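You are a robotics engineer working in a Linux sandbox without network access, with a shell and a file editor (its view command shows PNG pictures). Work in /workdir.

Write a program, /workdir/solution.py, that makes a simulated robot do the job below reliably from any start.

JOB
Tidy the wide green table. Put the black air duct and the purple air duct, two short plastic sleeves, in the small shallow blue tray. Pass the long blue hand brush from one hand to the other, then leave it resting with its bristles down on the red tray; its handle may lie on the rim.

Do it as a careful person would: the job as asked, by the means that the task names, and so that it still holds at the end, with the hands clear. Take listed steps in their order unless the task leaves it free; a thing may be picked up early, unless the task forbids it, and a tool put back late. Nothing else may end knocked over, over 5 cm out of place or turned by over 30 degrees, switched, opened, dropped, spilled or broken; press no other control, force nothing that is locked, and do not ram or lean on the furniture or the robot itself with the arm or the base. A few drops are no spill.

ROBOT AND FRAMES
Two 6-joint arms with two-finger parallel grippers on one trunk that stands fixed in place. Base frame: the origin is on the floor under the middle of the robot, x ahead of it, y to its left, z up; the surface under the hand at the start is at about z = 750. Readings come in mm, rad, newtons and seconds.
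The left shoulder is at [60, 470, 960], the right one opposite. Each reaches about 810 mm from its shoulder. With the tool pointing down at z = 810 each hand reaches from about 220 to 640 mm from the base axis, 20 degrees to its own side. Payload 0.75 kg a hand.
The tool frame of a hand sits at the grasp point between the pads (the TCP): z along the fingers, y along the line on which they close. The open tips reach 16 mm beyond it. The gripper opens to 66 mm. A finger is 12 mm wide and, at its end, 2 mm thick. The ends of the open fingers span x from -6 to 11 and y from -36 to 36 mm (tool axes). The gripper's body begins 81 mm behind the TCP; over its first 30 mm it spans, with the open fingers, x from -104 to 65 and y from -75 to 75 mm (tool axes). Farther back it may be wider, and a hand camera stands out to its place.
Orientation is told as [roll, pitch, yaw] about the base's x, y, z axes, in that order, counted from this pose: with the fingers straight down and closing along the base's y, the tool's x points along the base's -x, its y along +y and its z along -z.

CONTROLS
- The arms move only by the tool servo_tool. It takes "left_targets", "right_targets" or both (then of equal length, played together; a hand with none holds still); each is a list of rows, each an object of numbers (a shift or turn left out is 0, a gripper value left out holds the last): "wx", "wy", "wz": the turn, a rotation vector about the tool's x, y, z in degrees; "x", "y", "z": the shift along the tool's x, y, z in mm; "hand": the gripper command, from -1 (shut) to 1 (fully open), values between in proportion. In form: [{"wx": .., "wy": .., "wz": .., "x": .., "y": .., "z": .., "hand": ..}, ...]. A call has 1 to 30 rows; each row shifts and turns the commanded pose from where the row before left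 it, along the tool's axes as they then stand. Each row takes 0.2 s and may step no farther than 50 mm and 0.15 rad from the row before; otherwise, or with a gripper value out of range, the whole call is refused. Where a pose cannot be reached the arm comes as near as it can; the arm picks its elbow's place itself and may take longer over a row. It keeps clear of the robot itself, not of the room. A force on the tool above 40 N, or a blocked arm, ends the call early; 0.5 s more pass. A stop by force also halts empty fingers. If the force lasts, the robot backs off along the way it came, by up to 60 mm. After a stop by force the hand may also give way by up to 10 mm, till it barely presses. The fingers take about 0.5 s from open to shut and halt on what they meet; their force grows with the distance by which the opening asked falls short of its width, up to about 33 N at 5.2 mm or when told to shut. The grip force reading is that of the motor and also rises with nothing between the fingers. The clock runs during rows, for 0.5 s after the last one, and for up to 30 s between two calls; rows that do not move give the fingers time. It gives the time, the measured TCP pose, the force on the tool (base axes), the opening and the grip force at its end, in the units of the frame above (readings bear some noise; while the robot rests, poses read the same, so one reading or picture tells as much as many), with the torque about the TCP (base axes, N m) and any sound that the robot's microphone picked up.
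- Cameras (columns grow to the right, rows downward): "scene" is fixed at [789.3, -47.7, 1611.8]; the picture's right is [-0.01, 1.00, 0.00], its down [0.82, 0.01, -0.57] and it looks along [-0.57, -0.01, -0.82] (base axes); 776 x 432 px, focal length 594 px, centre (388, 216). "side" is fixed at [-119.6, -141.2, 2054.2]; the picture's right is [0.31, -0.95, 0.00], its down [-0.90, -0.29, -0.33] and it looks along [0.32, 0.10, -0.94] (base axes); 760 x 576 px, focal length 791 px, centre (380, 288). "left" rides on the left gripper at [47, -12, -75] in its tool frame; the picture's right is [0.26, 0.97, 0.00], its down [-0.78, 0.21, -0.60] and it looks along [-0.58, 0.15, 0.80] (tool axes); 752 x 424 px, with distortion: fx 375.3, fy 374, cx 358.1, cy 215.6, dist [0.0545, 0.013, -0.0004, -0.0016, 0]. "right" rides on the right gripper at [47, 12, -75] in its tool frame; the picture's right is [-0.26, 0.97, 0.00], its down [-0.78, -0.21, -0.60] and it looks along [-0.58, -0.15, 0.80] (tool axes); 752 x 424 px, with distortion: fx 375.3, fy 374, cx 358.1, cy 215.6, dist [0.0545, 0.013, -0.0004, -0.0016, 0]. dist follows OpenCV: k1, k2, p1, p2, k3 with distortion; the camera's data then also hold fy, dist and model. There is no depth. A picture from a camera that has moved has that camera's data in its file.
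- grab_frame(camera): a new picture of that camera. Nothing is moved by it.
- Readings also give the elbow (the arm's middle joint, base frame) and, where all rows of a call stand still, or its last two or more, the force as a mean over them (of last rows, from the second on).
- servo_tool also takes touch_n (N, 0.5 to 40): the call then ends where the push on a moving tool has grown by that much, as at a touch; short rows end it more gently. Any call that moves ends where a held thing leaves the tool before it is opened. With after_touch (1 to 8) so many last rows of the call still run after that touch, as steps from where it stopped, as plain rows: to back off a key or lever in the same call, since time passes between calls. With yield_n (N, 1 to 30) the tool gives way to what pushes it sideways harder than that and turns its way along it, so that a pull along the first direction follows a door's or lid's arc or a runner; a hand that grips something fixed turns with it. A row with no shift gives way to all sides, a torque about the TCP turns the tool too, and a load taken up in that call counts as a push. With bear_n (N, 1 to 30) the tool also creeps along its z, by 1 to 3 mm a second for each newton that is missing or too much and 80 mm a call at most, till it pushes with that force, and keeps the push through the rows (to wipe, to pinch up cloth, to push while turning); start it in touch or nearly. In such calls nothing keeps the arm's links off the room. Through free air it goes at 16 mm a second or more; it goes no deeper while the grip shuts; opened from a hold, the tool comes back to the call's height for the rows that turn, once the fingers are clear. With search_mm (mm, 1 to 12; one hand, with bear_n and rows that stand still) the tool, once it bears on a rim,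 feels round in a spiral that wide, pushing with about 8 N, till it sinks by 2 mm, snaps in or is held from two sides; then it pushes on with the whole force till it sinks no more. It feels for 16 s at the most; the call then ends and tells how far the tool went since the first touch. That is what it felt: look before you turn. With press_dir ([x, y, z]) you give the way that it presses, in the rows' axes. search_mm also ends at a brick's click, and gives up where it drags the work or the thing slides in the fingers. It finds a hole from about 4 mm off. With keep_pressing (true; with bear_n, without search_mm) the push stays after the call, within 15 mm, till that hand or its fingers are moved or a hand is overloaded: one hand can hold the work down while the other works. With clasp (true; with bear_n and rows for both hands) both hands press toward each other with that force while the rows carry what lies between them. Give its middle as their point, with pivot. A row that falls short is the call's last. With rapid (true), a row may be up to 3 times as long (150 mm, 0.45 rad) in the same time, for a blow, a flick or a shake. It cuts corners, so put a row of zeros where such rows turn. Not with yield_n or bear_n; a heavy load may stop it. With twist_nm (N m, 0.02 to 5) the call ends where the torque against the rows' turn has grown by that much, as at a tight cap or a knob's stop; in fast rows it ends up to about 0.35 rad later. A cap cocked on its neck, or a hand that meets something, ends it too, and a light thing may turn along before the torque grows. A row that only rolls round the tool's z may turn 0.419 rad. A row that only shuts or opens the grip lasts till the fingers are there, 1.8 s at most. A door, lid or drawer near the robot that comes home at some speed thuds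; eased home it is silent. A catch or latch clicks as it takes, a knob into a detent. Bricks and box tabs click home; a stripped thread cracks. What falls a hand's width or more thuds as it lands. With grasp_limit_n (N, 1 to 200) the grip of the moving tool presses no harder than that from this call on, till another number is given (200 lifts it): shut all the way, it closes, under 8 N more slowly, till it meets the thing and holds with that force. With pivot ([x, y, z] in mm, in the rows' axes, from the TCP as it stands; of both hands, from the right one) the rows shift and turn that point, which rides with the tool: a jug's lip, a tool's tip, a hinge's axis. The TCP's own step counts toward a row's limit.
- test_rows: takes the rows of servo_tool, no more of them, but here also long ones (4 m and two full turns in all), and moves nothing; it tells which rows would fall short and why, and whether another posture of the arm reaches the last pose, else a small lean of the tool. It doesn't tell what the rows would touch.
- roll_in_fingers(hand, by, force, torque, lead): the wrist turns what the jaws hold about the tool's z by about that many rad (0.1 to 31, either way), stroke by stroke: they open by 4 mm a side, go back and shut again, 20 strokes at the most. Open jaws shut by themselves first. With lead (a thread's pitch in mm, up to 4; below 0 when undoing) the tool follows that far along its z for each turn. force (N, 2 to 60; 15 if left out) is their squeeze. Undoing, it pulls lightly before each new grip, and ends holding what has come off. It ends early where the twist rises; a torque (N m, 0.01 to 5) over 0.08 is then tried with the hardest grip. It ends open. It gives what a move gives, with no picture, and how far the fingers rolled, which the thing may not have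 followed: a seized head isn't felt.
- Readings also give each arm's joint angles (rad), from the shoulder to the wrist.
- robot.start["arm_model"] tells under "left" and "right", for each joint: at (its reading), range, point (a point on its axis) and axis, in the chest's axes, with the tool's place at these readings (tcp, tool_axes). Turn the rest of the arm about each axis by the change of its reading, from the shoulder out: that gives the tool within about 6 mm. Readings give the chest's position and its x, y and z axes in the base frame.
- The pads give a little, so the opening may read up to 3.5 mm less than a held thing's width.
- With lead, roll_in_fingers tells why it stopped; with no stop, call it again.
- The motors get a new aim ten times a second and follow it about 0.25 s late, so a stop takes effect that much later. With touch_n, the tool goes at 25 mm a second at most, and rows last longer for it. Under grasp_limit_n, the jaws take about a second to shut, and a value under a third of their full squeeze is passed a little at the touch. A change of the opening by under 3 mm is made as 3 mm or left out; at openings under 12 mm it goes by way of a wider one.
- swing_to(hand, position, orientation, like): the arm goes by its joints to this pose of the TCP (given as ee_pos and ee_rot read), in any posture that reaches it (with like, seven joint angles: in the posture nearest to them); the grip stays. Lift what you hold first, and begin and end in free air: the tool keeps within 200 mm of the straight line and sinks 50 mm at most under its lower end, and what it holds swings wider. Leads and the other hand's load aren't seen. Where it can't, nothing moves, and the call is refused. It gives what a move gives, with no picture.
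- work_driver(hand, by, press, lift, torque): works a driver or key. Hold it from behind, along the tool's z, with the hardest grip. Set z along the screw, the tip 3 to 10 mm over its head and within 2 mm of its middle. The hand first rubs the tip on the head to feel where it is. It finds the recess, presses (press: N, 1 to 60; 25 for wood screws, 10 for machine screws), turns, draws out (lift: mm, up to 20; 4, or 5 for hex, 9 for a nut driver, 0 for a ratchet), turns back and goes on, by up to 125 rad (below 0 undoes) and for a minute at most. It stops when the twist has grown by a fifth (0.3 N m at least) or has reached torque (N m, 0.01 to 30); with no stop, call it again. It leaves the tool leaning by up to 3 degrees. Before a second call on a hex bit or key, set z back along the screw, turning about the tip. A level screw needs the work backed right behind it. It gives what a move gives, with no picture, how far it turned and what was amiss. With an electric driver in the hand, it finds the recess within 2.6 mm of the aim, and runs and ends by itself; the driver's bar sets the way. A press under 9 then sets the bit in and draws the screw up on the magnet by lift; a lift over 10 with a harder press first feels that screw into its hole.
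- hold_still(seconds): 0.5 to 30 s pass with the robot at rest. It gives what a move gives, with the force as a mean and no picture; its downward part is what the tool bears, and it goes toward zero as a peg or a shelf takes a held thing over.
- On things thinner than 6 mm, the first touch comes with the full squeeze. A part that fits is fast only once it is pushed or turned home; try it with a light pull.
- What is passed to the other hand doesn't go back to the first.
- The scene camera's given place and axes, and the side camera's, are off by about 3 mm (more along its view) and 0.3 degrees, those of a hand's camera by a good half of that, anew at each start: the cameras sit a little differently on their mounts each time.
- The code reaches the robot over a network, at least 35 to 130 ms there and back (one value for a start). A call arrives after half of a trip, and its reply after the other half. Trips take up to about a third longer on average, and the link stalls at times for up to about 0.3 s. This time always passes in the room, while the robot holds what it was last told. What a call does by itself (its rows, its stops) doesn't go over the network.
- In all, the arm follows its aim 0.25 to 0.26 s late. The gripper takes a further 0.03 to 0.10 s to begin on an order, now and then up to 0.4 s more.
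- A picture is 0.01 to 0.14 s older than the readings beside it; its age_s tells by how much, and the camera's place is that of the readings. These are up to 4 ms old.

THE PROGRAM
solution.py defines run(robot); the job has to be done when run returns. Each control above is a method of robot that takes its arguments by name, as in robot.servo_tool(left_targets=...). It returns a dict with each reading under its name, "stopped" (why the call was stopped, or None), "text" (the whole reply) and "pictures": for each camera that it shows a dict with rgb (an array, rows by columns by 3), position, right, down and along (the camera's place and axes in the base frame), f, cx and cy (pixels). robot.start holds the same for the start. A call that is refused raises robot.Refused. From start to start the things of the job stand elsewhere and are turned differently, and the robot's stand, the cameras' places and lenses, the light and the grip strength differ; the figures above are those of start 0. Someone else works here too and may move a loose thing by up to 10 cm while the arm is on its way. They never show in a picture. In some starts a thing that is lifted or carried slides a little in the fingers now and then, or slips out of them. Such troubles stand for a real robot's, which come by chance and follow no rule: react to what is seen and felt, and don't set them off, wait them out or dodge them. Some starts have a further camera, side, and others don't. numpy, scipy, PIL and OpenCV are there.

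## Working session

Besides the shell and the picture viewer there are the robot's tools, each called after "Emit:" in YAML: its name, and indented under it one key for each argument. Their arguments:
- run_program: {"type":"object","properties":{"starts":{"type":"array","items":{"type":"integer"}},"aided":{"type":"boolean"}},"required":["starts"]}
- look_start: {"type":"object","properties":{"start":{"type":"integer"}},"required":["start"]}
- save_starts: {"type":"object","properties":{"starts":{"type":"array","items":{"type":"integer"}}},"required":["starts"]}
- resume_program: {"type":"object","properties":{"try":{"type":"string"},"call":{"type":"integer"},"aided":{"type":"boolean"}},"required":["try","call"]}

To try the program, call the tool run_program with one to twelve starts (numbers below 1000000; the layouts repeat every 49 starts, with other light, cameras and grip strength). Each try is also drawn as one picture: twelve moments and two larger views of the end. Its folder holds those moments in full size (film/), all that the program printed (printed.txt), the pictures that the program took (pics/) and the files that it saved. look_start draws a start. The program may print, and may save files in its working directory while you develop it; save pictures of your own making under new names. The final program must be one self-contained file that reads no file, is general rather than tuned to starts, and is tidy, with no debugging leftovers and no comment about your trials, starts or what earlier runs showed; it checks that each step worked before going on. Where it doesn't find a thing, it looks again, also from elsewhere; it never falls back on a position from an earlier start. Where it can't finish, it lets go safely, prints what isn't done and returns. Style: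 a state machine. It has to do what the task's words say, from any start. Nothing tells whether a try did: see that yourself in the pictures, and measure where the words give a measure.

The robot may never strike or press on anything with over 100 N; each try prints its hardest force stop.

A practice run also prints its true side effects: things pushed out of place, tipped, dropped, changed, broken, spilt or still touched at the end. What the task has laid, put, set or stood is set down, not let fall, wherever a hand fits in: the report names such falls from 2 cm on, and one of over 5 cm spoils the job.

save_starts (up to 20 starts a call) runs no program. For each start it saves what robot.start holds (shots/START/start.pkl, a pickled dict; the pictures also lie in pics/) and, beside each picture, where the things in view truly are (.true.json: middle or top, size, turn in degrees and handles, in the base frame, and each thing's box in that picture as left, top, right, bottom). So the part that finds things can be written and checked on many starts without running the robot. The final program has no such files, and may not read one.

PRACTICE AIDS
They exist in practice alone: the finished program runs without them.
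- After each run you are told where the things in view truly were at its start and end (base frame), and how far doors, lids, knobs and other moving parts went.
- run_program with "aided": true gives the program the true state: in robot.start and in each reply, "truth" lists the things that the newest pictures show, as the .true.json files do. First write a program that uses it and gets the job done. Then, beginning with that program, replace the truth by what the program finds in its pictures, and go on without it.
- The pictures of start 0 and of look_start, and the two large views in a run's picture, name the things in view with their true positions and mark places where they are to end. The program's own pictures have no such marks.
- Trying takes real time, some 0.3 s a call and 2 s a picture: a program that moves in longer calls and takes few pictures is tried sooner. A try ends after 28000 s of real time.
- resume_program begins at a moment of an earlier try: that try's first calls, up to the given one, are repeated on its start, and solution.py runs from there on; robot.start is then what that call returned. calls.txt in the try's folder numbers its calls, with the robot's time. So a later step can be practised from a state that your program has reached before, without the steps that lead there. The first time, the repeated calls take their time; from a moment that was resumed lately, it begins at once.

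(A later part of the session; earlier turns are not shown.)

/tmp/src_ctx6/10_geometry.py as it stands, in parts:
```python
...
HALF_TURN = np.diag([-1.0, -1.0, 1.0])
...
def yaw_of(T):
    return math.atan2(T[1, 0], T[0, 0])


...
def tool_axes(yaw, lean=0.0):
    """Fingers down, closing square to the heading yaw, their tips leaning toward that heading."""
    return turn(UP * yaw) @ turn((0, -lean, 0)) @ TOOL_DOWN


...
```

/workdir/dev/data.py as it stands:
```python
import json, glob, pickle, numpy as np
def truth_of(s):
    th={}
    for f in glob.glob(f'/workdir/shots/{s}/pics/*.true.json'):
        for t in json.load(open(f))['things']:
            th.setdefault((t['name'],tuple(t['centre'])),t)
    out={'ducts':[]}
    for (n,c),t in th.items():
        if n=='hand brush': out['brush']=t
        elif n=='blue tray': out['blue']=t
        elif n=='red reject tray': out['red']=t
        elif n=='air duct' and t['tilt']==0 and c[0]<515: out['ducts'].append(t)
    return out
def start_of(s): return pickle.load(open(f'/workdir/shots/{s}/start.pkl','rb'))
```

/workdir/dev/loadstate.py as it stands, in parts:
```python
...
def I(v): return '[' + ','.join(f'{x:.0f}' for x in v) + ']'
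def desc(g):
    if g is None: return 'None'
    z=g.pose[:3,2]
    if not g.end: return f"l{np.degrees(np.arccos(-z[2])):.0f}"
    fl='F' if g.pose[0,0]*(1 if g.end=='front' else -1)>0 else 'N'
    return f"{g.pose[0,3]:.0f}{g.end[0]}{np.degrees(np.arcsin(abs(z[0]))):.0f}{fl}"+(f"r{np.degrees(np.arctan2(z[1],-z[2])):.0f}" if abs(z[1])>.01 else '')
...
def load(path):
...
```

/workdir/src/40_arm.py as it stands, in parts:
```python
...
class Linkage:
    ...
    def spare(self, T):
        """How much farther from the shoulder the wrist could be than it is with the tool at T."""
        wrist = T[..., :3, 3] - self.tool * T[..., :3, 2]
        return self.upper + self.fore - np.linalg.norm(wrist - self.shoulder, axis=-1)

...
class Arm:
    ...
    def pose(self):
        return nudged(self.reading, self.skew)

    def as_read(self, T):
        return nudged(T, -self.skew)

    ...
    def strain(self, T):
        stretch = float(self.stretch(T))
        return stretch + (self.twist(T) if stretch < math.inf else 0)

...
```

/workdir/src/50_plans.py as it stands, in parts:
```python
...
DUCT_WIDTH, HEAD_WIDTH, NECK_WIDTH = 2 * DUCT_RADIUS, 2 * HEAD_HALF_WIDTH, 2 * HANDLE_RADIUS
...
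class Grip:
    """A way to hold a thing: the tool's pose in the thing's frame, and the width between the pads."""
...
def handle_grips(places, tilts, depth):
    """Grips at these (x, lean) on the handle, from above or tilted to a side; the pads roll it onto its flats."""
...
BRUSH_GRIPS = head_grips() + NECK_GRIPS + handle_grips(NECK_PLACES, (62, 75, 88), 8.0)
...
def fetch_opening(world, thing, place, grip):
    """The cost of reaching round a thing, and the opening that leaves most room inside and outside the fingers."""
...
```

Emit:
run_program:
  starts: [3562,3563,3564,3566,3567,3568,3570,3571,3572,3574,3575,3576]
  aided: true

```text
start 3562: the program ran to its end; ended at 158 s after 120 calls; force stops 0; side effects: none; picture: runs/046_start3562/film.png
truly, at the start (base frame, mm): air duct middle [219.0, 107.0, 763.0], turned -118.0 degrees; blue tray middle [322.0, 248.0, 764.0], turned 158.0 degrees; air duct middle [352.0, 104.0, 763.0], turned -76.0 degrees; hand brush middle [246.0, -156.0, 789.0], turned -85.0 degrees; red reject tray middle [375.0, -200.0, 785.0], turned -90.0 degrees; fan power button middle [470.0, -65.0, 773.0], slid to -0.0 (shut 0.0, open 2.0); fan housing middle [489.0, -70.0, 774.0], turned -95.0 degrees; fan power button middle [476.0, 195.0, 773.0], slid to -0.0 (shut 0.0, open 2.0); trim ring middle [500.0, -308.0, 816.0], turned -90.0 degrees; air duct middle [500.0, -306.0, 799.0], turned -90.0 degrees; fan housing middle [495.0, 190.0, 774.0], turned -90.0 degrees; impeller middle [500.0, -306.0, 797.0], turned -90.0 degrees; motor shaft middle [572.0, -5.0, 780.0], turned to 0.0 degrees (shut 0.0, open 360.0); impeller middle [555.0, -160.0, 757.0], turned -90.0 degrees; battery cell middle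 [495.0, 147.0, 768.0], turned -90.0 degrees; motor core middle [572.0, -5.0, 764.0], turned -90.0 degrees
truly, at the end (base frame, mm): air duct middle [291.0, 256.0, 767.0], turned 161.0 degrees; blue tray middle [322.0, 245.0, 764.0], turned 158.0 degrees; air duct middle [352.0, 234.0, 767.0], turned 22.0 degrees; hand brush middle [378.0, -157.0, 803.0], turned -90.0 degrees; red reject tray middle [375.0, -200.0, 785.0], turned -90.0 degrees; trim ring middle [500.0, -308.0, 816.0], turned -90.0 degrees; fan power button middle [481.0, -356.0, 773.0], slid to -0.0 (shut 0.0, open 2.0); handle cover middle [500.0, -397.0, 781.0], turned -90.0 degrees; air duct middle [500.0, -306.0, 799.0], turned -90.0 degrees; impeller middle [500.0, -306.0, 797.0], turned -90.0 degrees; hand fan middle [500.0, -361.0, 774.0], turned -90.0 degrees; motor core middle [500.0, -303.0, 772.0], turned -90.0 degrees; handle cover middle [498.0, 336.0, 760.0], turned -6.0 degrees; handle cover middle [504.0, 338.0, 757.0], turned 7.0 degrees; handle cover middle [501.0, 336.0, 754.0], turned -3.0 degrees; handle cover middle [498.0, 338.0, 751.0], turned 4.0 degrees
truly, parts that move: fan power button slides from 0 (shut) to 2 (open) mm: -0 at the start, -0 to -0 on the way, -0 at the end; motor shaft turns from 0 (shut) to 360 (open) degrees: 0 at the start, 0 to 0 on the way, 0 at the end; cell spring slides from 0 (shut) to 3 (open) mm: 1.3 at the start, -0 to 1.3 on the way, -0 at the end
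surv insp appr pick stow veri appr pick stow veri appr pick pres(l55r43Nr15) take lay(r-56f10F) veri chec
The job is done.

start 3563: the program ran to its end; ended at 188 s after 119 calls; force stops 0; side effects: none; picture: runs/046_start3563/film.png
truly, at the start (base frame, mm): air duct middle [243.0, 242.0, 763.0], turned 97.0 degrees; blue tray middle [366.0, 197.0, 764.0], turned 108.0 degrees; air duct middle [337.0, 10.0, 763.0], turned -165.0 degrees; hand brush middle [230.0, -68.0, 789.0], turned -91.0 degrees; red reject tray middle [375.0, -200.0, 785.0], turned -90.0 degrees; fan power button middle [470.0, -64.0, 773.0], slid to -0.0 (shut 0.0, open 2.0); fan housing middle [489.0, -70.0, 774.0], turned -95.0 degrees; fan power button middle [476.0, 195.0, 773.0], slid to -0.0 (shut 0.0, open 2.0); motor lead middle [523.0, 261.0, 789.0]; fan housing middle [495.0, 191.0, 774.0], turned -90.0 degrees; trim ring middle [500.0, -308.0, 816.0], turned -90.0 degrees; battery cell middle [495.0, 147.0, 768.0], turned -90.0 degrees; air duct middle [500.0, -306.0, 799.0], turned -90.0 degrees; impeller middle [500.0, -306.0, 797.0], turned -90.0 degrees; impeller middle [572.0, 255.0, 789.0], turned -90.0 degrees; impeller middle [555.0, -160.0, 757.0], turned -90.0 degrees
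truly, at the end (base frame, mm): air duct middle [378.0, 167.0, 767.0], turned -110.0 degrees; blue tray middle [366.0, 197.0, 764.0], turned 109.0 degrees; air duct middle [355.0, 227.0, 767.0], turned -54.0 degrees; hand brush middle [375.0, -152.0, 803.0], turned -90.0 degrees; red reject tray middle [375.0, -200.0, 785.0], turned -90.0 degrees; trim ring middle [500.0, -308.0, 816.0], turned -90.0 degrees; fan power button middle [481.0, -356.0, 773.0], slid to -0.0 (shut 0.0, open 2.0); handle cover middle [500.0, -397.0, 781.0], turned -90.0 degrees; air duct middle [500.0, -306.0, 799.0], turned -90.0 degrees; impeller middle [500.0, -306.0, 797.0], turned -90.0 degrees; hand fan middle [500.0, -360.0, 774.0], turned -90.0 degrees; motor core middle [500.0, -303.0, 772.0], turned -90.0 degrees; handle cover middle [498.0, 336.0, 760.0], turned -6.0 degrees; handle cover middle [504.0, 338.0, 757.0], turned 7.0 degrees; handle cover middle [501.0, 336.0, 754.0], turned -3.0 degrees; handle cover middle [498.0, 338.0, 751.0], turned 4.0 degrees
truly, parts that move: fan power button slides from 0 (shut) to 2 (open) mm: -0 at the start, -0 to -0 on the way, -0 at the end; cell spring slides from 0 (shut) to 3 (open) mm: 1.3 at the start, -0 to 1.3 on the way, -0 at the end; motor shaft turns from 0 (shut) to 360 (open) degrees: 0 at the start, 0 to 0 on the way, 0 at the end
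surv insp appr pick stow veri appr pick stow veri appr pick pres(l49r38Nr15) take lay(r-56f20F) veri chec
The job is done.

start 3564: the program ran to its end; ended at 150 s after 110 calls; force stops 0; side effects: none; picture: runs/046_start3564/film.png
truly, at the start (base frame, mm): air duct middle [283.0, 81.0, 763.0], turned -11.0 degrees; blue tray middle [355.0, 307.0, 764.0], turned -98.0 degrees; air duct middle [370.0, 174.0, 763.0], turned -94.0 degrees; hand brush middle [242.0, -170.0, 789.0], turned -86.0 degrees; red reject tray middle [375.0, -200.0, 785.0], turned -90.0 degrees; fan power button middle [476.0, 195.0, 773.0], slid to -0.0 (shut 0.0, open 2.0); battery cell middle [495.0, 147.0, 768.0], turned -90.0 degrees; fan housing middle [495.0, 190.0, 774.0], turned -90.0 degrees; cell spring middle [495.0, 113.0, 763.0], slid to 1.3 (shut 0.0, open 3.0); motor lead middle [524.0, 261.0, 789.0]; fan power button middle [470.0, -65.0, 773.0], slid to -0.0 (shut 0.0, open 2.0); air duct middle [570.0, 150.0, 763.0], turned -90.0 degrees; impeller middle [572.0, 255.0, 789.0], turned -90.0 degrees; fan housing middle [489.0, -70.0, 774.0], turned -95.0 degrees; handle cover middle [498.0, 336.0, 760.0], turned -6.0 degrees; motor shaft middle [572.0, -5.0, 780.0], turned to 0.0 degrees (shut 0.0, open 360.0)
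truly, at the end (base frame, mm): air duct middle [349.0, 275.0, 767.0], turned 12.0 degrees; blue tray middle [354.0, 308.0, 764.0], turned -98.0 degrees; air duct middle [359.0, 340.0, 767.0], turned -12.0 degrees; hand brush middle [375.0, -153.0, 803.0], turned -90.0 degrees; red reject tray middle [375.0, -200.0, 785.0], turned -90.0 degrees; trim ring middle [500.0, -308.0, 816.0], turned -90.0 degrees; fan power button middle [481.0, -356.0, 773.0], slid to -0.0 (shut 0.0, open 2.0); handle cover middle [500.0, -397.0, 781.0], turned -90.0 degrees; air duct middle [500.0, -306.0, 799.0], turned -90.0 degrees; impeller middle [500.0, -306.0, 797.0], turned -90.0 degrees; hand fan middle [500.0, -361.0, 774.0], turned -90.0 degrees; handle cover middle [498.0, 336.0, 760.0], turned -6.0 degrees; motor core middle [500.0, -303.0, 772.0], turned -90.0 degrees; handle cover middle [504.0, 338.0, 757.0], turned 7.0 degrees; handle cover middle [501.0, 336.0, 754.0], turned -3.0 degrees; handle cover middle [498.0, 338.0, 751.0], turned 4.0 degrees
truly, parts that move: fan power button slides from 0 (shut) to 2 (open) mm: -0 at the start, -0 to -0 on the way, -0 at the end; cell spring slides from 0 (shut) to 3 (open) mm: 1.3 at the start, -0 to 1.3 on the way, -0 at the end; motor shaft turns from 0 (shut) to 360 (open) degrees: 0 at the start, 0 to 0 on the way, 0 at the end
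surv insp appr pick stow veri appr pick stow veri appr pick pres(l49r38Nr15) take lay(r-56f20F) veri chec
The job is done.

start 3566: the program ran to its end; ended at 235 s after 131 calls; force stops 0; side effects: none; picture: runs/046_start3566/film.png
truly, at the start (base frame, mm): air duct middle [329.0, 4.0, 763.0], turned 129.0 degrees; blue tray middle [399.0, 139.0, 764.0], turned 176.0 degrees; air duct middle [431.0, -17.0, 763.0], turned 41.0 degrees; hand brush middle [339.0, -319.0, 789.0], turned 83.0 degrees; red reject tray middle [475.0, -300.0, 785.0], turned -90.0 degrees; fan power button middle [576.0, 95.0, 773.0], slid to -0.0 (shut 0.0, open 2.0); fan housing middle [595.0, 90.0, 774.0], turned -90.0 degrees; battery cell middle [595.0, 47.0, 768.0], turned -90.0 degrees; motor lead middle [624.0, 161.0, 789.0]; handle cover middle [598.0, 236.0, 760.0], turned -6.0 degrees; handle cover middle [601.0, 236.0, 754.0], turned -3.0 degrees; fan power button middle [570.0, -165.0, 773.0], slid to -0.0 (shut 0.0, open 2.0); handle cover middle [598.0, 238.0, 751.0], turned 4.0 degrees; handle cover middle [604.0, 238.0, 757.0], turned 7.0 degrees; impeller middle [672.0, 155.0, 789.0], turned -90.0 degrees; air duct middle [670.0, 50.0, 763.0], turned -90.0 degrees
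truly, at the end (base frame, mm): air duct middle [430.0, 137.0, 767.0], turned 124.0 degrees; blue tray middle [397.0, 139.0, 764.0], turned 176.0 degrees; air duct middle [365.0, 141.0, 767.0], turned -8.0 degrees; hand brush middle [474.0, -254.0, 803.0], turned -89.0 degrees; red reject tray middle [475.0, -300.0, 785.0], turned -90.0 degrees; trim ring middle [600.0, -409.0, 816.0], turned -90.0 degrees; air duct middle [600.0, -406.0, 799.0], turned -90.0 degrees; impeller middle [600.0, -406.0, 797.0], turned -90.0 degrees; fan power button middle [581.0, -456.0, 773.0], slid to -0.0 (shut 0.0, open 2.0); hand fan middle [600.0, -461.0, 774.0], turned -90.0 degrees; handle cover middle [600.0, -497.0, 781.0], turned -90.0 degrees; handle cover middle [598.0, 236.0, 760.0], turned -6.0 degrees; handle cover middle [604.0, 238.0, 757.0], turned 7.0 degrees; handle cover middle [601.0, 236.0, 754.0], turned -3.0 degrees; trim ring middle [695.0, -408.0, 816.0], turned -90.0 degrees; fan power button middle [675.0, -456.0, 773.0], slid to -0.0 (shut 0.0, open 2.0)
truly, parts that move: fan power button slides from 0 (shut) to 2 (open) mm: -0 at the start, -0 to -0 on the way, -0 at the end; motor shaft turns from 0 (shut) to 360 (open) degrees: 0 at the start, 0 to 0 on the way, 0 at the end
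surv insp appr pick stow veri appr pick stow veri appr pick shif(r5r11N) appr pick pres(l-76f50N) take lay(r-14r22F) veri chec
The job is done.

start 3567: the program ran to its end; ended at 162 s after 122 calls; force stops 0; side effects: none; picture: runs/046_start3567/film.png
truly, at the start (base frame, mm): air duct middle [256.0, 39.0, 763.0], turned -161.0 degrees; blue tray middle [300.0, 242.0, 764.0], turned -74.0 degrees; air duct middle [404.0, -10.0, 763.0], turned -18.0 degrees; hand brush middle [293.0, -190.0, 789.0], turned -92.0 degrees; red reject tray middle [425.0, -250.0, 785.0], turned -90.0 degrees; fan power button middle [526.0, 145.0, 773.0], slid to -0.0 (shut 0.0, open 2.0); fan housing middle [545.0, 140.0, 774.0], turned -90.0 degrees; battery cell middle [545.0, 97.0, 768.0], turned -90.0 degrees; cell spring middle [545.0, 63.0, 763.0], slid to 1.3 (shut 0.0, open 3.0); trim ring middle [550.0, -359.0, 816.0], turned -90.0 degrees; cell spring middle [533.0, -196.0, 764.0], slid to -0.0 (shut 0.0, open 3.0); motor lead middle [574.0, 211.0, 789.0]; air duct middle [550.0, -356.0, 799.0], turned -90.0 degrees; impeller middle [550.0, -356.0, 797.0], turned -90.0 degrees; fan housing middle [539.0, -120.0, 774.0], turned -95.0 degrees; fan power button middle [531.0, -406.0, 773.0], slid to -0.0 (shut 0.0, open 2.0)
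truly, at the end (base frame, mm): air duct middle [312.0, 210.0, 767.0], turned -96.0 degrees; blue tray middle [301.0, 241.0, 764.0], turned -74.0 degrees; air duct middle [291.0, 275.0, 767.0], turned 73.0 degrees; hand brush middle [425.0, -203.0, 803.0], turned -90.0 degrees; red reject tray middle [425.0, -250.0, 785.0], turned -90.0 degrees; trim ring middle [550.0, -359.0, 816.0], turned -90.0 degrees; air duct middle [550.0, -356.0, 799.0], turned -90.0 degrees; fan power button middle [531.0, -406.0, 773.0], slid to -0.0 (shut 0.0, open 2.0); impeller middle [550.0, -356.0, 797.0], turned -90.0 degrees; handle cover middle [550.0, -447.0, 781.0], turned -90.0 degrees; hand fan middle [550.0, -411.0, 774.0], turned -90.0 degrees; handle cover middle [548.0, 286.0, 760.0], turned -6.0 degrees; handle cover middle [554.0, 288.0, 757.0], turned 7.0 degrees; trim ring middle [645.0, -358.0, 816.0], turned -90.0 degrees; cell spring middle [533.0, -196.0, 764.0], slid to -0.0 (shut 0.0, open 3.0); fan power button middle [625.0, -406.0, 773.0], slid to -0.0 (shut 0.0, open 2.0)
truly, parts that move: fan power button slides from 0 (shut) to 2 (open) mm: -0 at the start, -0 to -0 on the way, -0 at the end; cell spring slides from 0 (shut) to 3 (open) mm: 1.3 at the start, -0 to 1.3 on the way, -0 at the end; motor shaft turns from 0 (shut) to 360 (open) degrees: 0 at the start, 0 to 0 on the way, 0 at the end
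surv insp appr pick appr pick stow veri appr pick stow veri appr pick pres(l55r43N) take lay(r-56f10F) veri chec
[ 25  39.3] CLEAR left [5,5,15]
The job is done.

start 3568: the program ran to its end; ended at 203 s after 136 calls; force stops 0; side effects: none; picture: runs/046_start3568/film.png
truly, at the start (base frame, mm): air duct middle [216.0, 78.0, 763.0], turned -71.0 degrees; blue tray middle [335.0, 211.0, 764.0], turned 89.0 degrees; air duct middle [361.0, 73.0, 763.0], turned 67.0 degrees; hand brush middle [210.0, -139.0, 789.0], turned -90.0 degrees; red reject tray middle [325.0, -200.0, 785.0], turned -90.0 degrees; fan power button middle [420.0, -65.0, 773.0], slid to -0.0 (shut 0.0, open 2.0); cell spring middle [433.0, -146.0, 764.0], slid to -0.0 (shut 0.0, open 3.0); fan housing middle [439.0, -70.0, 774.0], turned -95.0 degrees; trim ring middle [450.0, -308.0, 816.0], turned -90.0 degrees; air duct middle [450.0, -306.0, 799.0], turned -90.0 degrees; impeller middle [505.0, -160.0, 757.0], turned -90.0 degrees; motor shaft middle [522.0, -5.0, 780.0], turned to 0.0 degrees (shut 0.0, open 360.0); air duct middle [542.0, -85.0, 763.0], turned -90.0 degrees; fan power button middle [426.0, 195.0, 773.0], slid to -0.0 (shut 0.0, open 2.0); trim ring middle [545.0, -308.0, 816.0], turned -90.0 degrees; motor core middle [522.0, -5.0, 764.0], turned -90.0 degrees
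truly, at the end (base frame, mm): air duct middle [336.0, 243.0, 767.0], turned -86.0 degrees; blue tray middle [336.0, 209.0, 764.0], turned 89.0 degrees; air duct middle [336.0, 178.0, 767.0], turned 98.0 degrees; hand brush middle [325.0, -154.0, 803.0], turned -90.0 degrees; red reject tray middle [325.0, -200.0, 785.0], turned -90.0 degrees; trim ring middle [450.0, -308.0, 816.0], turned -90.0 degrees; handle cover middle [450.0, -397.0, 781.0], turned -90.0 degrees; fan power button middle [431.0, -356.0, 773.0], slid to -0.0 (shut 0.0, open 2.0); air duct middle [450.0, -306.0, 799.0], turned -90.0 degrees; impeller middle [450.0, -306.0, 797.0], turned -90.0 degrees; hand fan middle [450.0, -361.0, 774.0], turned -90.0 degrees; handle cover middle [448.0, 336.0, 760.0], turned -6.0 degrees; handle cover middle [454.0, 338.0, 757.0], turned 7.0 degrees; handle cover middle [451.0, 336.0, 754.0], turned -3.0 degrees; handle cover middle [448.0, 338.0, 751.0], turned 4.0 degrees; trim ring middle [545.0, -308.0, 816.0], turned -90.0 degrees
truly, parts that move: fan power button slides from 0 (shut) to 2 (open) mm: -0 at the start, -0 to -0 on the way, -0 at the end; cell spring slides from 0 (shut) to 3 (open) mm: -0 at the start, -0 to 1.3 on the way, -0 at the end; motor shaft turns from 0 (shut) to 360 (open) degrees: 0 at the start, 0 to 0 on the way, 0 at the end
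surv insp appr pick stow veri appr pick stow veri appr pick pull(l114r0Nr12) appr pick pres(l49r38Nr15) take lay(r-56f20F) veri chec
[ 90 140.8] CLEAR left [21,21,60]
The job is done.

start 3570: the program ran to its end; ended at 171 s after 125 calls; force stops 0; side effects: none; picture: runs/046_start3570/film.png
truly, at the start (base frame, mm): air duct middle [455.0, 76.0, 763.0], turned -139.0 degrees; blue tray middle [377.0, 227.0, 764.0], turned 148.0 degrees; air duct middle [341.0, -6.0, 763.0], turned 26.0 degrees; hand brush middle [268.0, -270.0, 789.0], turned 95.0 degrees; red reject tray middle [425.0, -200.0, 785.0], turned -90.0 degrees; fan power button middle [526.0, 195.0, 773.0], slid to -0.0 (shut 0.0, open 2.0); cell spring middle [545.0, 113.0, 763.0], slid to 1.3 (shut 0.0, open 3.0); battery cell middle [545.0, 147.0, 768.0], turned -90.0 degrees; fan housing middle [545.0, 190.0, 774.0], turned -90.0 degrees; fan housing middle [539.0, -70.0, 774.0], turned -95.0 degrees; trim ring middle [550.0, -309.0, 816.0], turned -90.0 degrees; air duct middle [550.0, -306.0, 799.0], turned -90.0 degrees; impeller middle [550.0, -306.0, 797.0], turned -90.0 degrees; motor shaft middle [622.0, -5.0, 780.0], turned to 0.0 degrees (shut 0.0, open 360.0); air duct middle [620.0, 150.0, 763.0], turned -90.0 degrees; motor core middle [622.0, -5.0, 764.0], turned -90.0 degrees
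truly, at the end (base frame, mm): air duct middle [405.0, 208.0, 767.0], turned -65.0 degrees; blue tray middle [377.0, 227.0, 764.0], turned 148.0 degrees; air duct middle [350.0, 240.0, 767.0], turned -54.0 degrees; hand brush middle [396.0, -165.0, 801.0], turned -68.0 degrees; red reject tray middle [423.0, -198.0, 785.0], turned -90.0 degrees; trim ring middle [550.0, -309.0, 816.0], turned -90.0 degrees; fan power button middle [531.0, -356.0, 773.0], slid to -0.0 (shut 0.0, open 2.0); handle cover middle [550.0, -397.0, 781.0], turned -90.0 degrees; air duct middle [550.0, -306.0, 799.0], turned -90.0 degrees; impeller middle [550.0, -306.0, 797.0], turned -90.0 degrees; hand fan middle [550.0, -361.0, 774.0], turned -90.0 degrees; handle cover middle [548.0, 336.0, 760.0], turned -6.0 degrees; handle cover middle [554.0, 338.0, 757.0], turned 7.0 degrees; handle cover middle [551.0, 336.0, 754.0], turned -3.0 degrees; fan power button middle [625.0, -356.0, 773.0], slid to -0.0 (shut 0.0, open 2.0); fan housing middle [545.0, 190.0, 774.0], turned -90.0 degrees
truly, parts that move: fan power button slides from 0 (shut) to 2 (open) mm: -0 at the start, -0 to -0 on the way, -0 at the end; cell spring slides from 0 (shut) to 3 (open) mm: 1.3 at the start, 1.3 to 1.3 on the way, 1.3 at the end; motor shaft turns from 0 (shut) to 360 (open) degrees: 0 at the start, 0 to 0 on the way, 0 at the end
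surv insp appr pick stow veri appr pick stow veri appr pick pres(r-56f10F) take lay(l55r43N) veri chec
[108 150.5] SLID brush [-10,4,9] [-1,4,-1]
The job is done.

start 3571: the program ran to its end; ended at 162 s after 115 calls; force stops 0; side effects: none; picture: runs/046_start3571/film.png
truly, at the start (base frame, mm): air duct middle [391.0, 100.0, 763.0], turned -45.0 degrees; blue tray middle [390.0, 266.0, 764.0], turned 57.0 degrees; air duct middle [474.0, 69.0, 763.0], turned 97.0 degrees; hand brush middle [282.0, -89.0, 789.0], turned -99.0 degrees; red reject tray middle [425.0, -200.0, 785.0], turned -90.0 degrees; fan power button middle [520.0, -65.0, 773.0], slid to -0.0 (shut 0.0, open 2.0); fan housing middle [539.0, -70.0, 774.0], turned -95.0 degrees; trim ring middle [550.0, -309.0, 816.0], turned -90.0 degrees; air duct middle [550.0, -306.0, 799.0], turned -90.0 degrees; impeller middle [550.0, -306.0, 797.0], turned -90.0 degrees; impeller middle [605.0, -160.0, 757.0], turned -90.0 degrees; motor shaft middle [622.0, -5.0, 780.0], turned to 0.0 degrees (shut 0.0, open 360.0); fan power button middle [526.0, 195.0, 773.0], slid to -0.0 (shut 0.0, open 2.0); motor core middle [622.0, -5.0, 764.0], turned -90.0 degrees; air duct middle [642.0, -85.0, 763.0], turned -90.0 degrees; fan housing middle [545.0, 190.0, 774.0], turned -90.0 degrees
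truly, at the end (base frame, mm): air duct middle [406.0, 294.0, 767.0], turned 11.0 degrees; blue tray middle [391.0, 266.0, 764.0], turned 57.0 degrees; air duct middle [374.0, 237.0, 767.0], turned -39.0 degrees; hand brush middle [423.0, -156.0, 803.0], turned -89.0 degrees; red reject tray middle [425.0, -200.0, 785.0], turned -90.0 degrees; trim ring middle [550.0, -309.0, 816.0], turned -90.0 degrees; fan power button middle [531.0, -356.0, 773.0], slid to -0.0 (shut 0.0, open 2.0); handle cover middle [550.0, -397.0, 781.0], turned -90.0 degrees; air duct middle [550.0, -306.0, 799.0], turned -90.0 degrees; impeller middle [550.0, -306.0, 797.0], turned -90.0 degrees; hand fan middle [550.0, -361.0, 774.0], turned -90.0 degrees; handle cover middle [548.0, 336.0, 760.0], turned -6.0 degrees; handle cover middle [554.0, 338.0, 757.0], turned 7.0 degrees; handle cover middle [548.0, 338.0, 751.0], turned 4.0 degrees; handle cover middle [551.0, 336.0, 754.0], turned -3.0 degrees; fan power button middle [625.0, -356.0, 773.0], slid to -0.0 (shut 0.0, open 2.0)
truly, parts that move: fan power button slides from 0 (shut) to 2 (open) mm: -0 at the start, -0 to -0 on the way, -0 at the end; motor shaft turns from 0 (shut) to 360 (open) degrees: 0 at the start, 0 to 0 on the way, 0 at the end; cell spring slides from 0 (shut) to 3 (open) mm: 1.3 at the start, 1.3 to 1.3 on the way, 1.3 at the end
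surv insp appr pick stow veri appr pick stow veri appr pick pres(l6r22F) take lay(r-77f40F) veri chec
The job is done.

start 3572: the program ran to its end; ended at 167 s after 124 calls; force stops 0; side effects: none; picture: runs/046_start3572/film.png
truly, at the start (base frame, mm): air duct middle [289.0, 57.0, 763.0], turned -82.0 degrees; blue tray middle [305.0, 212.0, 764.0], turned -48.0 degrees; air duct middle [465.0, 98.0, 763.0], turned 2.0 degrees; hand brush middle [252.0, -318.0, 789.0], turned 94.0 degrees; red reject tray middle [425.0, -250.0, 785.0], turned -90.0 degrees; trim ring middle [550.0, -358.0, 816.0], turned -90.0 degrees; air duct middle [550.0, -356.0, 799.0], turned -90.0 degrees; impeller middle [550.0, -356.0, 797.0], turned -90.0 degrees; cell spring middle [533.0, -196.0, 764.0], slid to -0.0 (shut 0.0, open 3.0); fan power button middle [526.0, 145.0, 773.0], slid to -0.0 (shut 0.0, open 2.0); motor core middle [550.0, -353.0, 772.0], turned -90.0 degrees; fan housing middle [545.0, 141.0, 774.0], turned -90.0 degrees; fan power button middle [531.0, -406.0, 773.0], slid to -0.0 (shut 0.0, open 2.0); fan housing middle [539.0, -120.0, 774.0], turned -95.0 degrees; battery cell middle [545.0, 97.0, 768.0], turned -90.0 degrees; hand fan middle [550.0, -410.0, 774.0], turned -90.0 degrees
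truly, at the end (base frame, mm): air duct middle [328.0, 185.0, 767.0], turned -25.0 degrees; blue tray middle [305.0, 211.0, 764.0], turned -48.0 degrees; air duct middle [285.0, 238.0, 767.0], turned -123.0 degrees; hand brush middle [385.0, -180.0, 805.0], turned -64.0 degrees; red reject tray middle [425.0, -250.0, 785.0], turned -90.0 degrees; trim ring middle [550.0, -358.0, 816.0], turned -90.0 degrees; air duct middle [550.0, -356.0, 799.0], turned -90.0 degrees; fan power button middle [531.0, -406.0, 773.0], slid to -0.0 (shut 0.0, open 2.0); impeller middle [550.0, -356.0, 797.0], turned -90.0 degrees; handle cover middle [550.0, -447.0, 781.0], turned -90.0 degrees; hand fan middle [550.0, -410.0, 774.0], turned -90.0 degrees; handle cover middle [548.0, 286.0, 760.0], turned -6.0 degrees; handle cover middle [554.0, 288.0, 757.0], turned 7.0 degrees; handle cover middle [548.0, 288.0, 751.0], turned 4.0 degrees; handle cover middle [551.0, 286.0, 754.0], turned -3.0 degrees; trim ring middle [645.0, -358.0, 816.0], turned -90.0 degrees
truly, parts that move: cell spring slides from 0 (shut) to 3 (open) mm: -0 at the start, -0 to 1.3 on the way, -0 at the end; fan power button slides from 0 (shut) to 2 (open) mm: -0 at the start, -0 to -0 on the way, -0 at the end; motor shaft turns from 0 (shut) to 360 (open) degrees: 0 at the start, 0 to 0 on the way, 0 at the end
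surv insp appr pick stow veri appr pick stow veri appr pick pres(r-56f10F) take lay(l55r43N) veri chec
[ 19  27.0] MISS left 0.0 3.1
The job is done.

start 3574: the program ran to its end; ended at 162 s after 124 calls; force stops 0; side effects: none; picture: runs/046_start3574/film.png
truly, at the start (base frame, mm): air duct middle [329.0, 118.0, 763.0], turned 64.0 degrees; blue tray middle [298.0, 304.0, 764.0], turned -57.0 degrees; air duct middle [446.0, 122.0, 763.0], turned 39.0 degrees; hand brush middle [275.0, -111.0, 789.0], turned -97.0 degrees; red reject tray middle [425.0, -150.0, 785.0], turned -90.0 degrees; fan power button middle [526.0, 245.0, 773.0], slid to -0.0 (shut 0.0, open 2.0); fan housing middle [545.0, 240.0, 774.0], turned -90.0 degrees; battery cell middle [545.0, 197.0, 768.0], turned -90.0 degrees; motor lead middle [574.0, 311.0, 789.0]; fan power button middle [520.0, -15.0, 773.0], slid to -0.0 (shut 0.0, open 2.0); fan housing middle [539.0, -20.0, 774.0], turned -95.0 degrees; impeller middle [622.0, 305.0, 789.0], turned -90.0 degrees; air duct middle [620.0, 200.0, 763.0], turned -90.0 degrees; handle cover middle [548.0, 386.0, 760.0], turned -6.0 degrees; handle cover middle [551.0, 386.0, 754.0], turned -3.0 degrees; handle cover middle [554.0, 388.0, 757.0], turned 7.0 degrees
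truly, at the end (base frame, mm): air duct middle [316.0, 277.0, 767.0], turned 102.0 degrees; blue tray middle [296.0, 307.0, 764.0], turned -56.0 degrees; air duct middle [282.0, 334.0, 767.0], turned 147.0 degrees; hand brush middle [425.0, -103.0, 803.0], turned -90.0 degrees; red reject tray middle [425.0, -150.0, 785.0], turned -90.0 degrees; handle cover middle [550.0, -347.0, 781.0], turned -90.0 degrees; fan power button middle [531.0, -306.0, 773.0], slid to -0.0 (shut 0.0, open 2.0); trim ring middle [550.0, -259.0, 816.0], turned -90.0 degrees; handle cover middle [548.0, 386.0, 760.0], turned -6.0 degrees; handle cover middle [554.0, 388.0, 757.0], turned 7.0 degrees; handle cover middle [548.0, 388.0, 751.0], turned 4.0 degrees; handle cover middle [551.0, 386.0, 754.0], turned -3.0 degrees; hand fan middle [550.0, -311.0, 774.0], turned -90.0 degrees; air duct middle [550.0, -256.0, 799.0], turned -90.0 degrees; impeller middle [550.0, -256.0, 797.0], turned -90.0 degrees; fan housing middle [545.0, 240.0, 774.0], turned -90.0 degrees
truly, parts that move: fan power button slides from 0 (shut) to 2 (open) mm: -0 at the start, -0 to -0 on the way, -0 at the end; cell spring slides from 0 (shut) to 3 (open) mm: 1.3 at the start, 1.3 to 1.3 on the way, 1.3 at the end; motor shaft turns from 0 (shut) to 360 (open) degrees: 0 at the start, 0 to 0 on the way, 0 at the end
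surv insp appr pick stow veri appr pick stow veri appr pick pres(l6r22F) take lay(r-77f40F) veri chec
[ 72  96.0] MISS left 26.0 6.4
The job is done.

start 3575: the program ran to its end; ended at 163 s after 119 calls; force stops 0; side effects: none; picture: runs/046_start3575/film.png
truly, at the start (base frame, mm): air duct middle [241.0, 174.0, 763.0], turned 133.0 degrees; blue tray middle [353.0, 264.0, 764.0], turned -91.0 degrees; air duct middle [347.0, 30.0, 763.0], turned -8.0 degrees; hand brush middle [235.0, -285.0, 789.0], turned 96.0 degrees; red reject tray middle [375.0, -200.0, 785.0], turned -90.0 degrees; trim ring middle [500.0, -308.0, 816.0], turned -90.0 degrees; air duct middle [500.0, -306.0, 799.0], turned -90.0 degrees; impeller middle [500.0, -306.0, 797.0], turned -90.0 degrees; fan housing middle [489.0, -70.0, 774.0], turned -95.0 degrees; fan power button middle [476.0, 195.0, 773.0], slid to -0.0 (shut 0.0, open 2.0); impeller middle [555.0, -160.0, 757.0], turned -90.0 degrees; battery cell middle [495.0, 147.0, 768.0], turned -90.0 degrees; fan housing middle [495.0, 190.0, 774.0], turned -90.0 degrees; cell spring middle [495.0, 113.0, 763.0], slid to 1.3 (shut 0.0, open 3.0); fan power button middle [481.0, -356.0, 773.0], slid to -0.0 (shut 0.0, open 2.0); hand fan middle [500.0, -361.0, 774.0], turned -90.0 degrees
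truly, at the end (base frame, mm): air duct middle [354.0, 231.0, 767.0], turned 122.0 degrees; blue tray middle [353.0, 264.0, 764.0], turned -91.0 degrees; air duct middle [354.0, 295.0, 767.0], turned 79.0 degrees; hand brush middle [378.0, -242.0, 802.0], turned 106.0 degrees; red reject tray middle [375.0, -200.0, 785.0], turned -90.0 degrees; trim ring middle [500.0, -308.0, 816.0], turned -90.0 degrees; fan power button middle [481.0, -356.0, 773.0], slid to -0.0 (shut 0.0, open 2.0); handle cover middle [500.0, -397.0, 781.0], turned -90.0 degrees; air duct middle [500.0, -306.0, 799.0], turned -90.0 degrees; impeller middle [500.0, -306.0, 797.0], turned -90.0 degrees; hand fan middle [500.0, -361.0, 774.0], turned -90.0 degrees; handle cover middle [498.0, 336.0, 760.0], turned -6.0 degrees; motor core middle [500.0, -303.0, 772.0], turned -90.0 degrees; handle cover middle [504.0, 338.0, 757.0], turned 7.0 degrees; handle cover middle [501.0, 336.0, 754.0], turned -3.0 degrees; handle cover middle [498.0, 338.0, 751.0], turned 4.0 degrees
truly, parts that move: fan power button slides from 0 (shut) to 2 (open) mm: -0 at the start, -0 to -0 on the way, -0 at the end; cell spring slides from 0 (shut) to 3 (open) mm: 1.3 at the start, 1.3 to 1.3 on the way, 1.3 at the end; motor shaft turns from 0 (shut) to 360 (open) degrees: 0 at the start, 0 to 0 on the way, 0 at the end
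surv insp appr pick appr pick stow veri appr pick stow veri appr pick pres(r6r11F) take lay(l-97f40F) veri chec
The job is done.

start 3576: the program ran to its end; ended at 149 s after 114 calls; force stops 0; side effects: none; picture: runs/046_start3576/film.png
truly, at the start (base frame, mm): air duct middle [397.0, 61.0, 763.0], turned -18.0 degrees; blue tray middle [383.0, 289.0, 764.0], turned 154.0 degrees; air duct middle [475.0, 72.0, 763.0], turned 157.0 degrees; hand brush middle [313.0, -105.0, 789.0], turned -87.0 degrees; red reject tray middle [475.0, -200.0, 785.0], turned -90.0 degrees; fan power button middle [570.0, -64.0, 773.0], slid to -0.0 (shut 0.0, open 2.0); fan housing middle [589.0, -70.0, 774.0], turned -95.0 degrees; cell spring middle [583.0, -146.0, 764.0], slid to -0.0 (shut 0.0, open 3.0); fan power button middle [576.0, 195.0, 773.0], slid to -0.0 (shut 0.0, open 2.0); battery cell middle [595.0, 147.0, 768.0], turned -90.0 degrees; fan housing middle [595.0, 191.0, 774.0], turned -90.0 degrees; trim ring middle [600.0, -308.0, 816.0], turned -90.0 degrees; air duct middle [600.0, -306.0, 799.0], turned -90.0 degrees; impeller middle [600.0, -306.0, 797.0], turned -90.0 degrees; impeller middle [655.0, -160.0, 757.0], turned -90.0 degrees; motor shaft middle [672.0, -5.0, 780.0], turned to 0.0 degrees (shut 0.0, open 360.0)
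truly, at the end (base frame, mm): air duct middle [353.0, 303.0, 767.0], turned 32.0 degrees; blue tray middle [385.0, 288.0, 764.0], turned 153.0 degrees; air duct middle [415.0, 270.0, 767.0], turned 101.0 degrees; hand brush middle [480.0, -151.0, 803.0], turned -91.0 degrees; red reject tray middle [475.0, -200.0, 785.0], turned -90.0 degrees; fan power button middle [581.0, -356.0, 773.0], slid to -0.0 (shut 0.0, open 2.0); trim ring middle [600.0, -308.0, 816.0], turned -90.0 degrees; handle cover middle [600.0, -397.0, 781.0], turned -90.0 degrees; air duct middle [600.0, -306.0, 799.0], turned -90.0 degrees; impeller middle [600.0, -306.0, 797.0], turned -90.0 degrees; hand fan middle [600.0, -360.0, 774.0], turned -90.0 degrees; handle cover middle [598.0, 336.0, 760.0], turned -6.0 degrees; handle cover middle [598.0, 338.0, 751.0], turned 4.0 degrees; handle cover middle [604.0, 338.0, 757.0], turned 7.0 degrees; fan housing middle [595.0, 191.0, 774.0], turned -90.0 degrees; fan power button middle [675.0, -356.0, 773.0], slid to -0.0 (shut 0.0, open 2.0)
truly, parts that move: fan power button slides from 0 (shut) to 2 (open) mm: -0 at the start, -0 to -0 on the way, -0 at the end; cell spring slides from 0 (shut) to 3 (open) mm: -0 at the start, -0 to -0 on the way, -0 at the end; motor shaft turns from 0 (shut) to 360 (open) degrees: 0 at the start, 0 to 0 on the way, 0 at the end
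surv insp appr pick stow veri appr pick stow veri appr pick pres(l41r30N) take lay(r-56f30F) veri chec
[ 85 111.9] MISS right 26.0 3.2
The job is done.
```

```bash
cd /workdir && export OMP_NUM_THREADS=1 OPENBLAS_NUM_THREADS=1; grep "plans" runs/046_start3566/log.txt | cut -c1-100; (python3 dev/dry.py "range(0,25)" -a > /tmp/d1.txt 2>&1 &); python3 dev/dry.py "range(25,49)" -a > /tmp/d2.txt 2>&1; sleep 20; cat /tmp/d1.txt /tmp/d2.txt | grep -v "D D appr pick pres([^)]*) take lay([^)]*) {}" | cut -c1-200; cat /tmp/d1.txt /tmp/d2.txt | wc -l
```

```text
[  6  13.0] plans left:0.2 l10;
[ 31  42.4] plans left:0.9 l20;
[ 58  72.9] plans left:inf None;
[ 58  72.9] plans right:inf None;
[ 58  72.9] plans left:inf None;
[ 58  72.9] plans right:40.0 5r11N;
[ 77 149.1] plans left:3.1 -76f50N;
[ 77 149.1] plans right:inf None;
Still running in the background as job /tmp/bash_jobs.1000/03695c045db8 (pid 9871).
```

```bash
cd /workdir; cat /tmp/d1.txt /tmp/d2.txt | grep -v "D D appr pick pres([^)]*) take lay([^)]*) {}" | cut -c1-200; cat /tmp/d1.txt /tmp/d2.txt | wc -l; cat /tmp/d1.txt /tmp/d2.txt | awk '{print $4}' | sort -n | tail -5 | tr '\n' ' '
```

```text
0 L0 ok 16s D D appr pick CLEAR[-15,0,15] pres(l41r30Nr-15) take lay(r-56f30F) {}
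6 L6 ok 6s D D appr pick CLEAR[-15,0,15] pres(l49r38Nr-15) take lay(r-56f20F) {}
25 L25 ok 26s D D appr pick CLEAR[-21,21,30] pres(l41r30Nr-15) take lay(r-56f30F) {}
32 L32 ok 72s D D appr pick CLEAR[22,0,45] pres(r41r30Nr-26) take lay(l-114f50F) {}
38 L38 ok 90s D D appr pick shif(r-15r11N) appr pick pres(l-76f50N) take lay(r-14r22F) {}
40 L40 ok 39s D D appr pick pull(l114r0Nr12) appr pick CLEAR[0,0,60] pres(l41r30Nr15) take lay(r-56f30F) {'pick:platform': 1}
49
27s 34s 39s 72s 90s 
```

```bash
cd /workdir && export OMP_NUM_THREADS=1 OPENBLAS_NUM_THREADS=1; ls runs/046_start3566/*.pkl; cat > /tmp/l38.py <<'E'
exec(open('/workdir/dev/loadstate.py').read())
job,w=load(sys.argv[1]); L=job.left; b=job.brush
print(I(b.pose[:3,3]),np.degrees(yaw_of(b.pose)), I(job.red.pose[:3,3]))
out=[]
extra=handle_grips(product((75,95,115,128),(20,40,50,60,70)),(0,12,26),5.0)
for g in BRUSH_GRIPS+extra:
    T=b.pose@g.pose; sp=L.link.spare(L.as_read(T))
    if sp>10:
        st=L.strain(T); fo=fetch_opening(w,b,b.pose,g)
        out.append((g.cost+st+fo[0],-sp,f'{desc(g)} cost {g.cost:.0f} spare {sp:.0f} strain {st:.0f} fetch {fo[0]:.0f}'))
for c,_,s in sorted(out)[:16]: print(f'{c:.0f}',s)
E
python3 /tmp/l38.py runs/046_start3566/state_058_approach.pkl
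```

```text
runs/046_start3566/state_058_approach.pkl
runs/046_start3566/state_070_shift.pkl
runs/046_start3566/state_077_approach.pkl
runs/046_start3566/state_088_present.pkl
runs/046_start3566/state_113_lay.pkl
[342,-322,750] -97.0815760934072 [476,-302,750]
```

```bash
cd /workdir && export OMP_NUM_THREADS=1 OPENBLAS_NUM_THREADS=1; cat > /tmp/l38.py <<'E'
exec(open('/workdir/dev/loadstate.py').read())
job,w=load(sys.argv[1]); L=job.left; b=job.brush
print(L.link.upper,L.link.fore,L.link.tool,L.link.shoulder)
for x in (-112,-125,-134):
  for lean in (50,60,70,80):
    g=Grip((x,0,52),tool_axes(0,math.radians(lean))@HALF_TURN,13,HEAD_WIDTH,0,end='front')
    T=b.pose@g.pose; print(x,lean,f'{L.link.spare(L.as_read(T)):.0f}',L.strain(T),fetch_opening(w,b,b.pose,g))
E
python3 /tmp/l38.py runs/046_start3566/state_058_approach.pkl
```

```text
305.81984893070637 300.0461797790467 199.82004403963077 [ 60.  470.  959.9]
-112 50 -4 inf (np.float64(28.6319845000105), 51.8)
-112 60 9 inf (np.float64(28.90308170499271), 55.8)
-112 70 16 inf (inf, None)
-112 80 16 inf (inf, None)
-125 50 6 inf (np.float64(28.314980459363454), 51.8)
-125 60 19 inf (np.float64(28.735346483158946), 51.8)
-125 70 26 inf (inf, None)
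-125 80 26 inf (inf, None)
-134 50 13 inf (np.float64(29.157967092423995), 55.8)
-134 60 26 inf (np.float64(28.621482968066907), 55.8)
-134 70 32 inf (inf, None)
-134 80 32 inf (inf, None)
```

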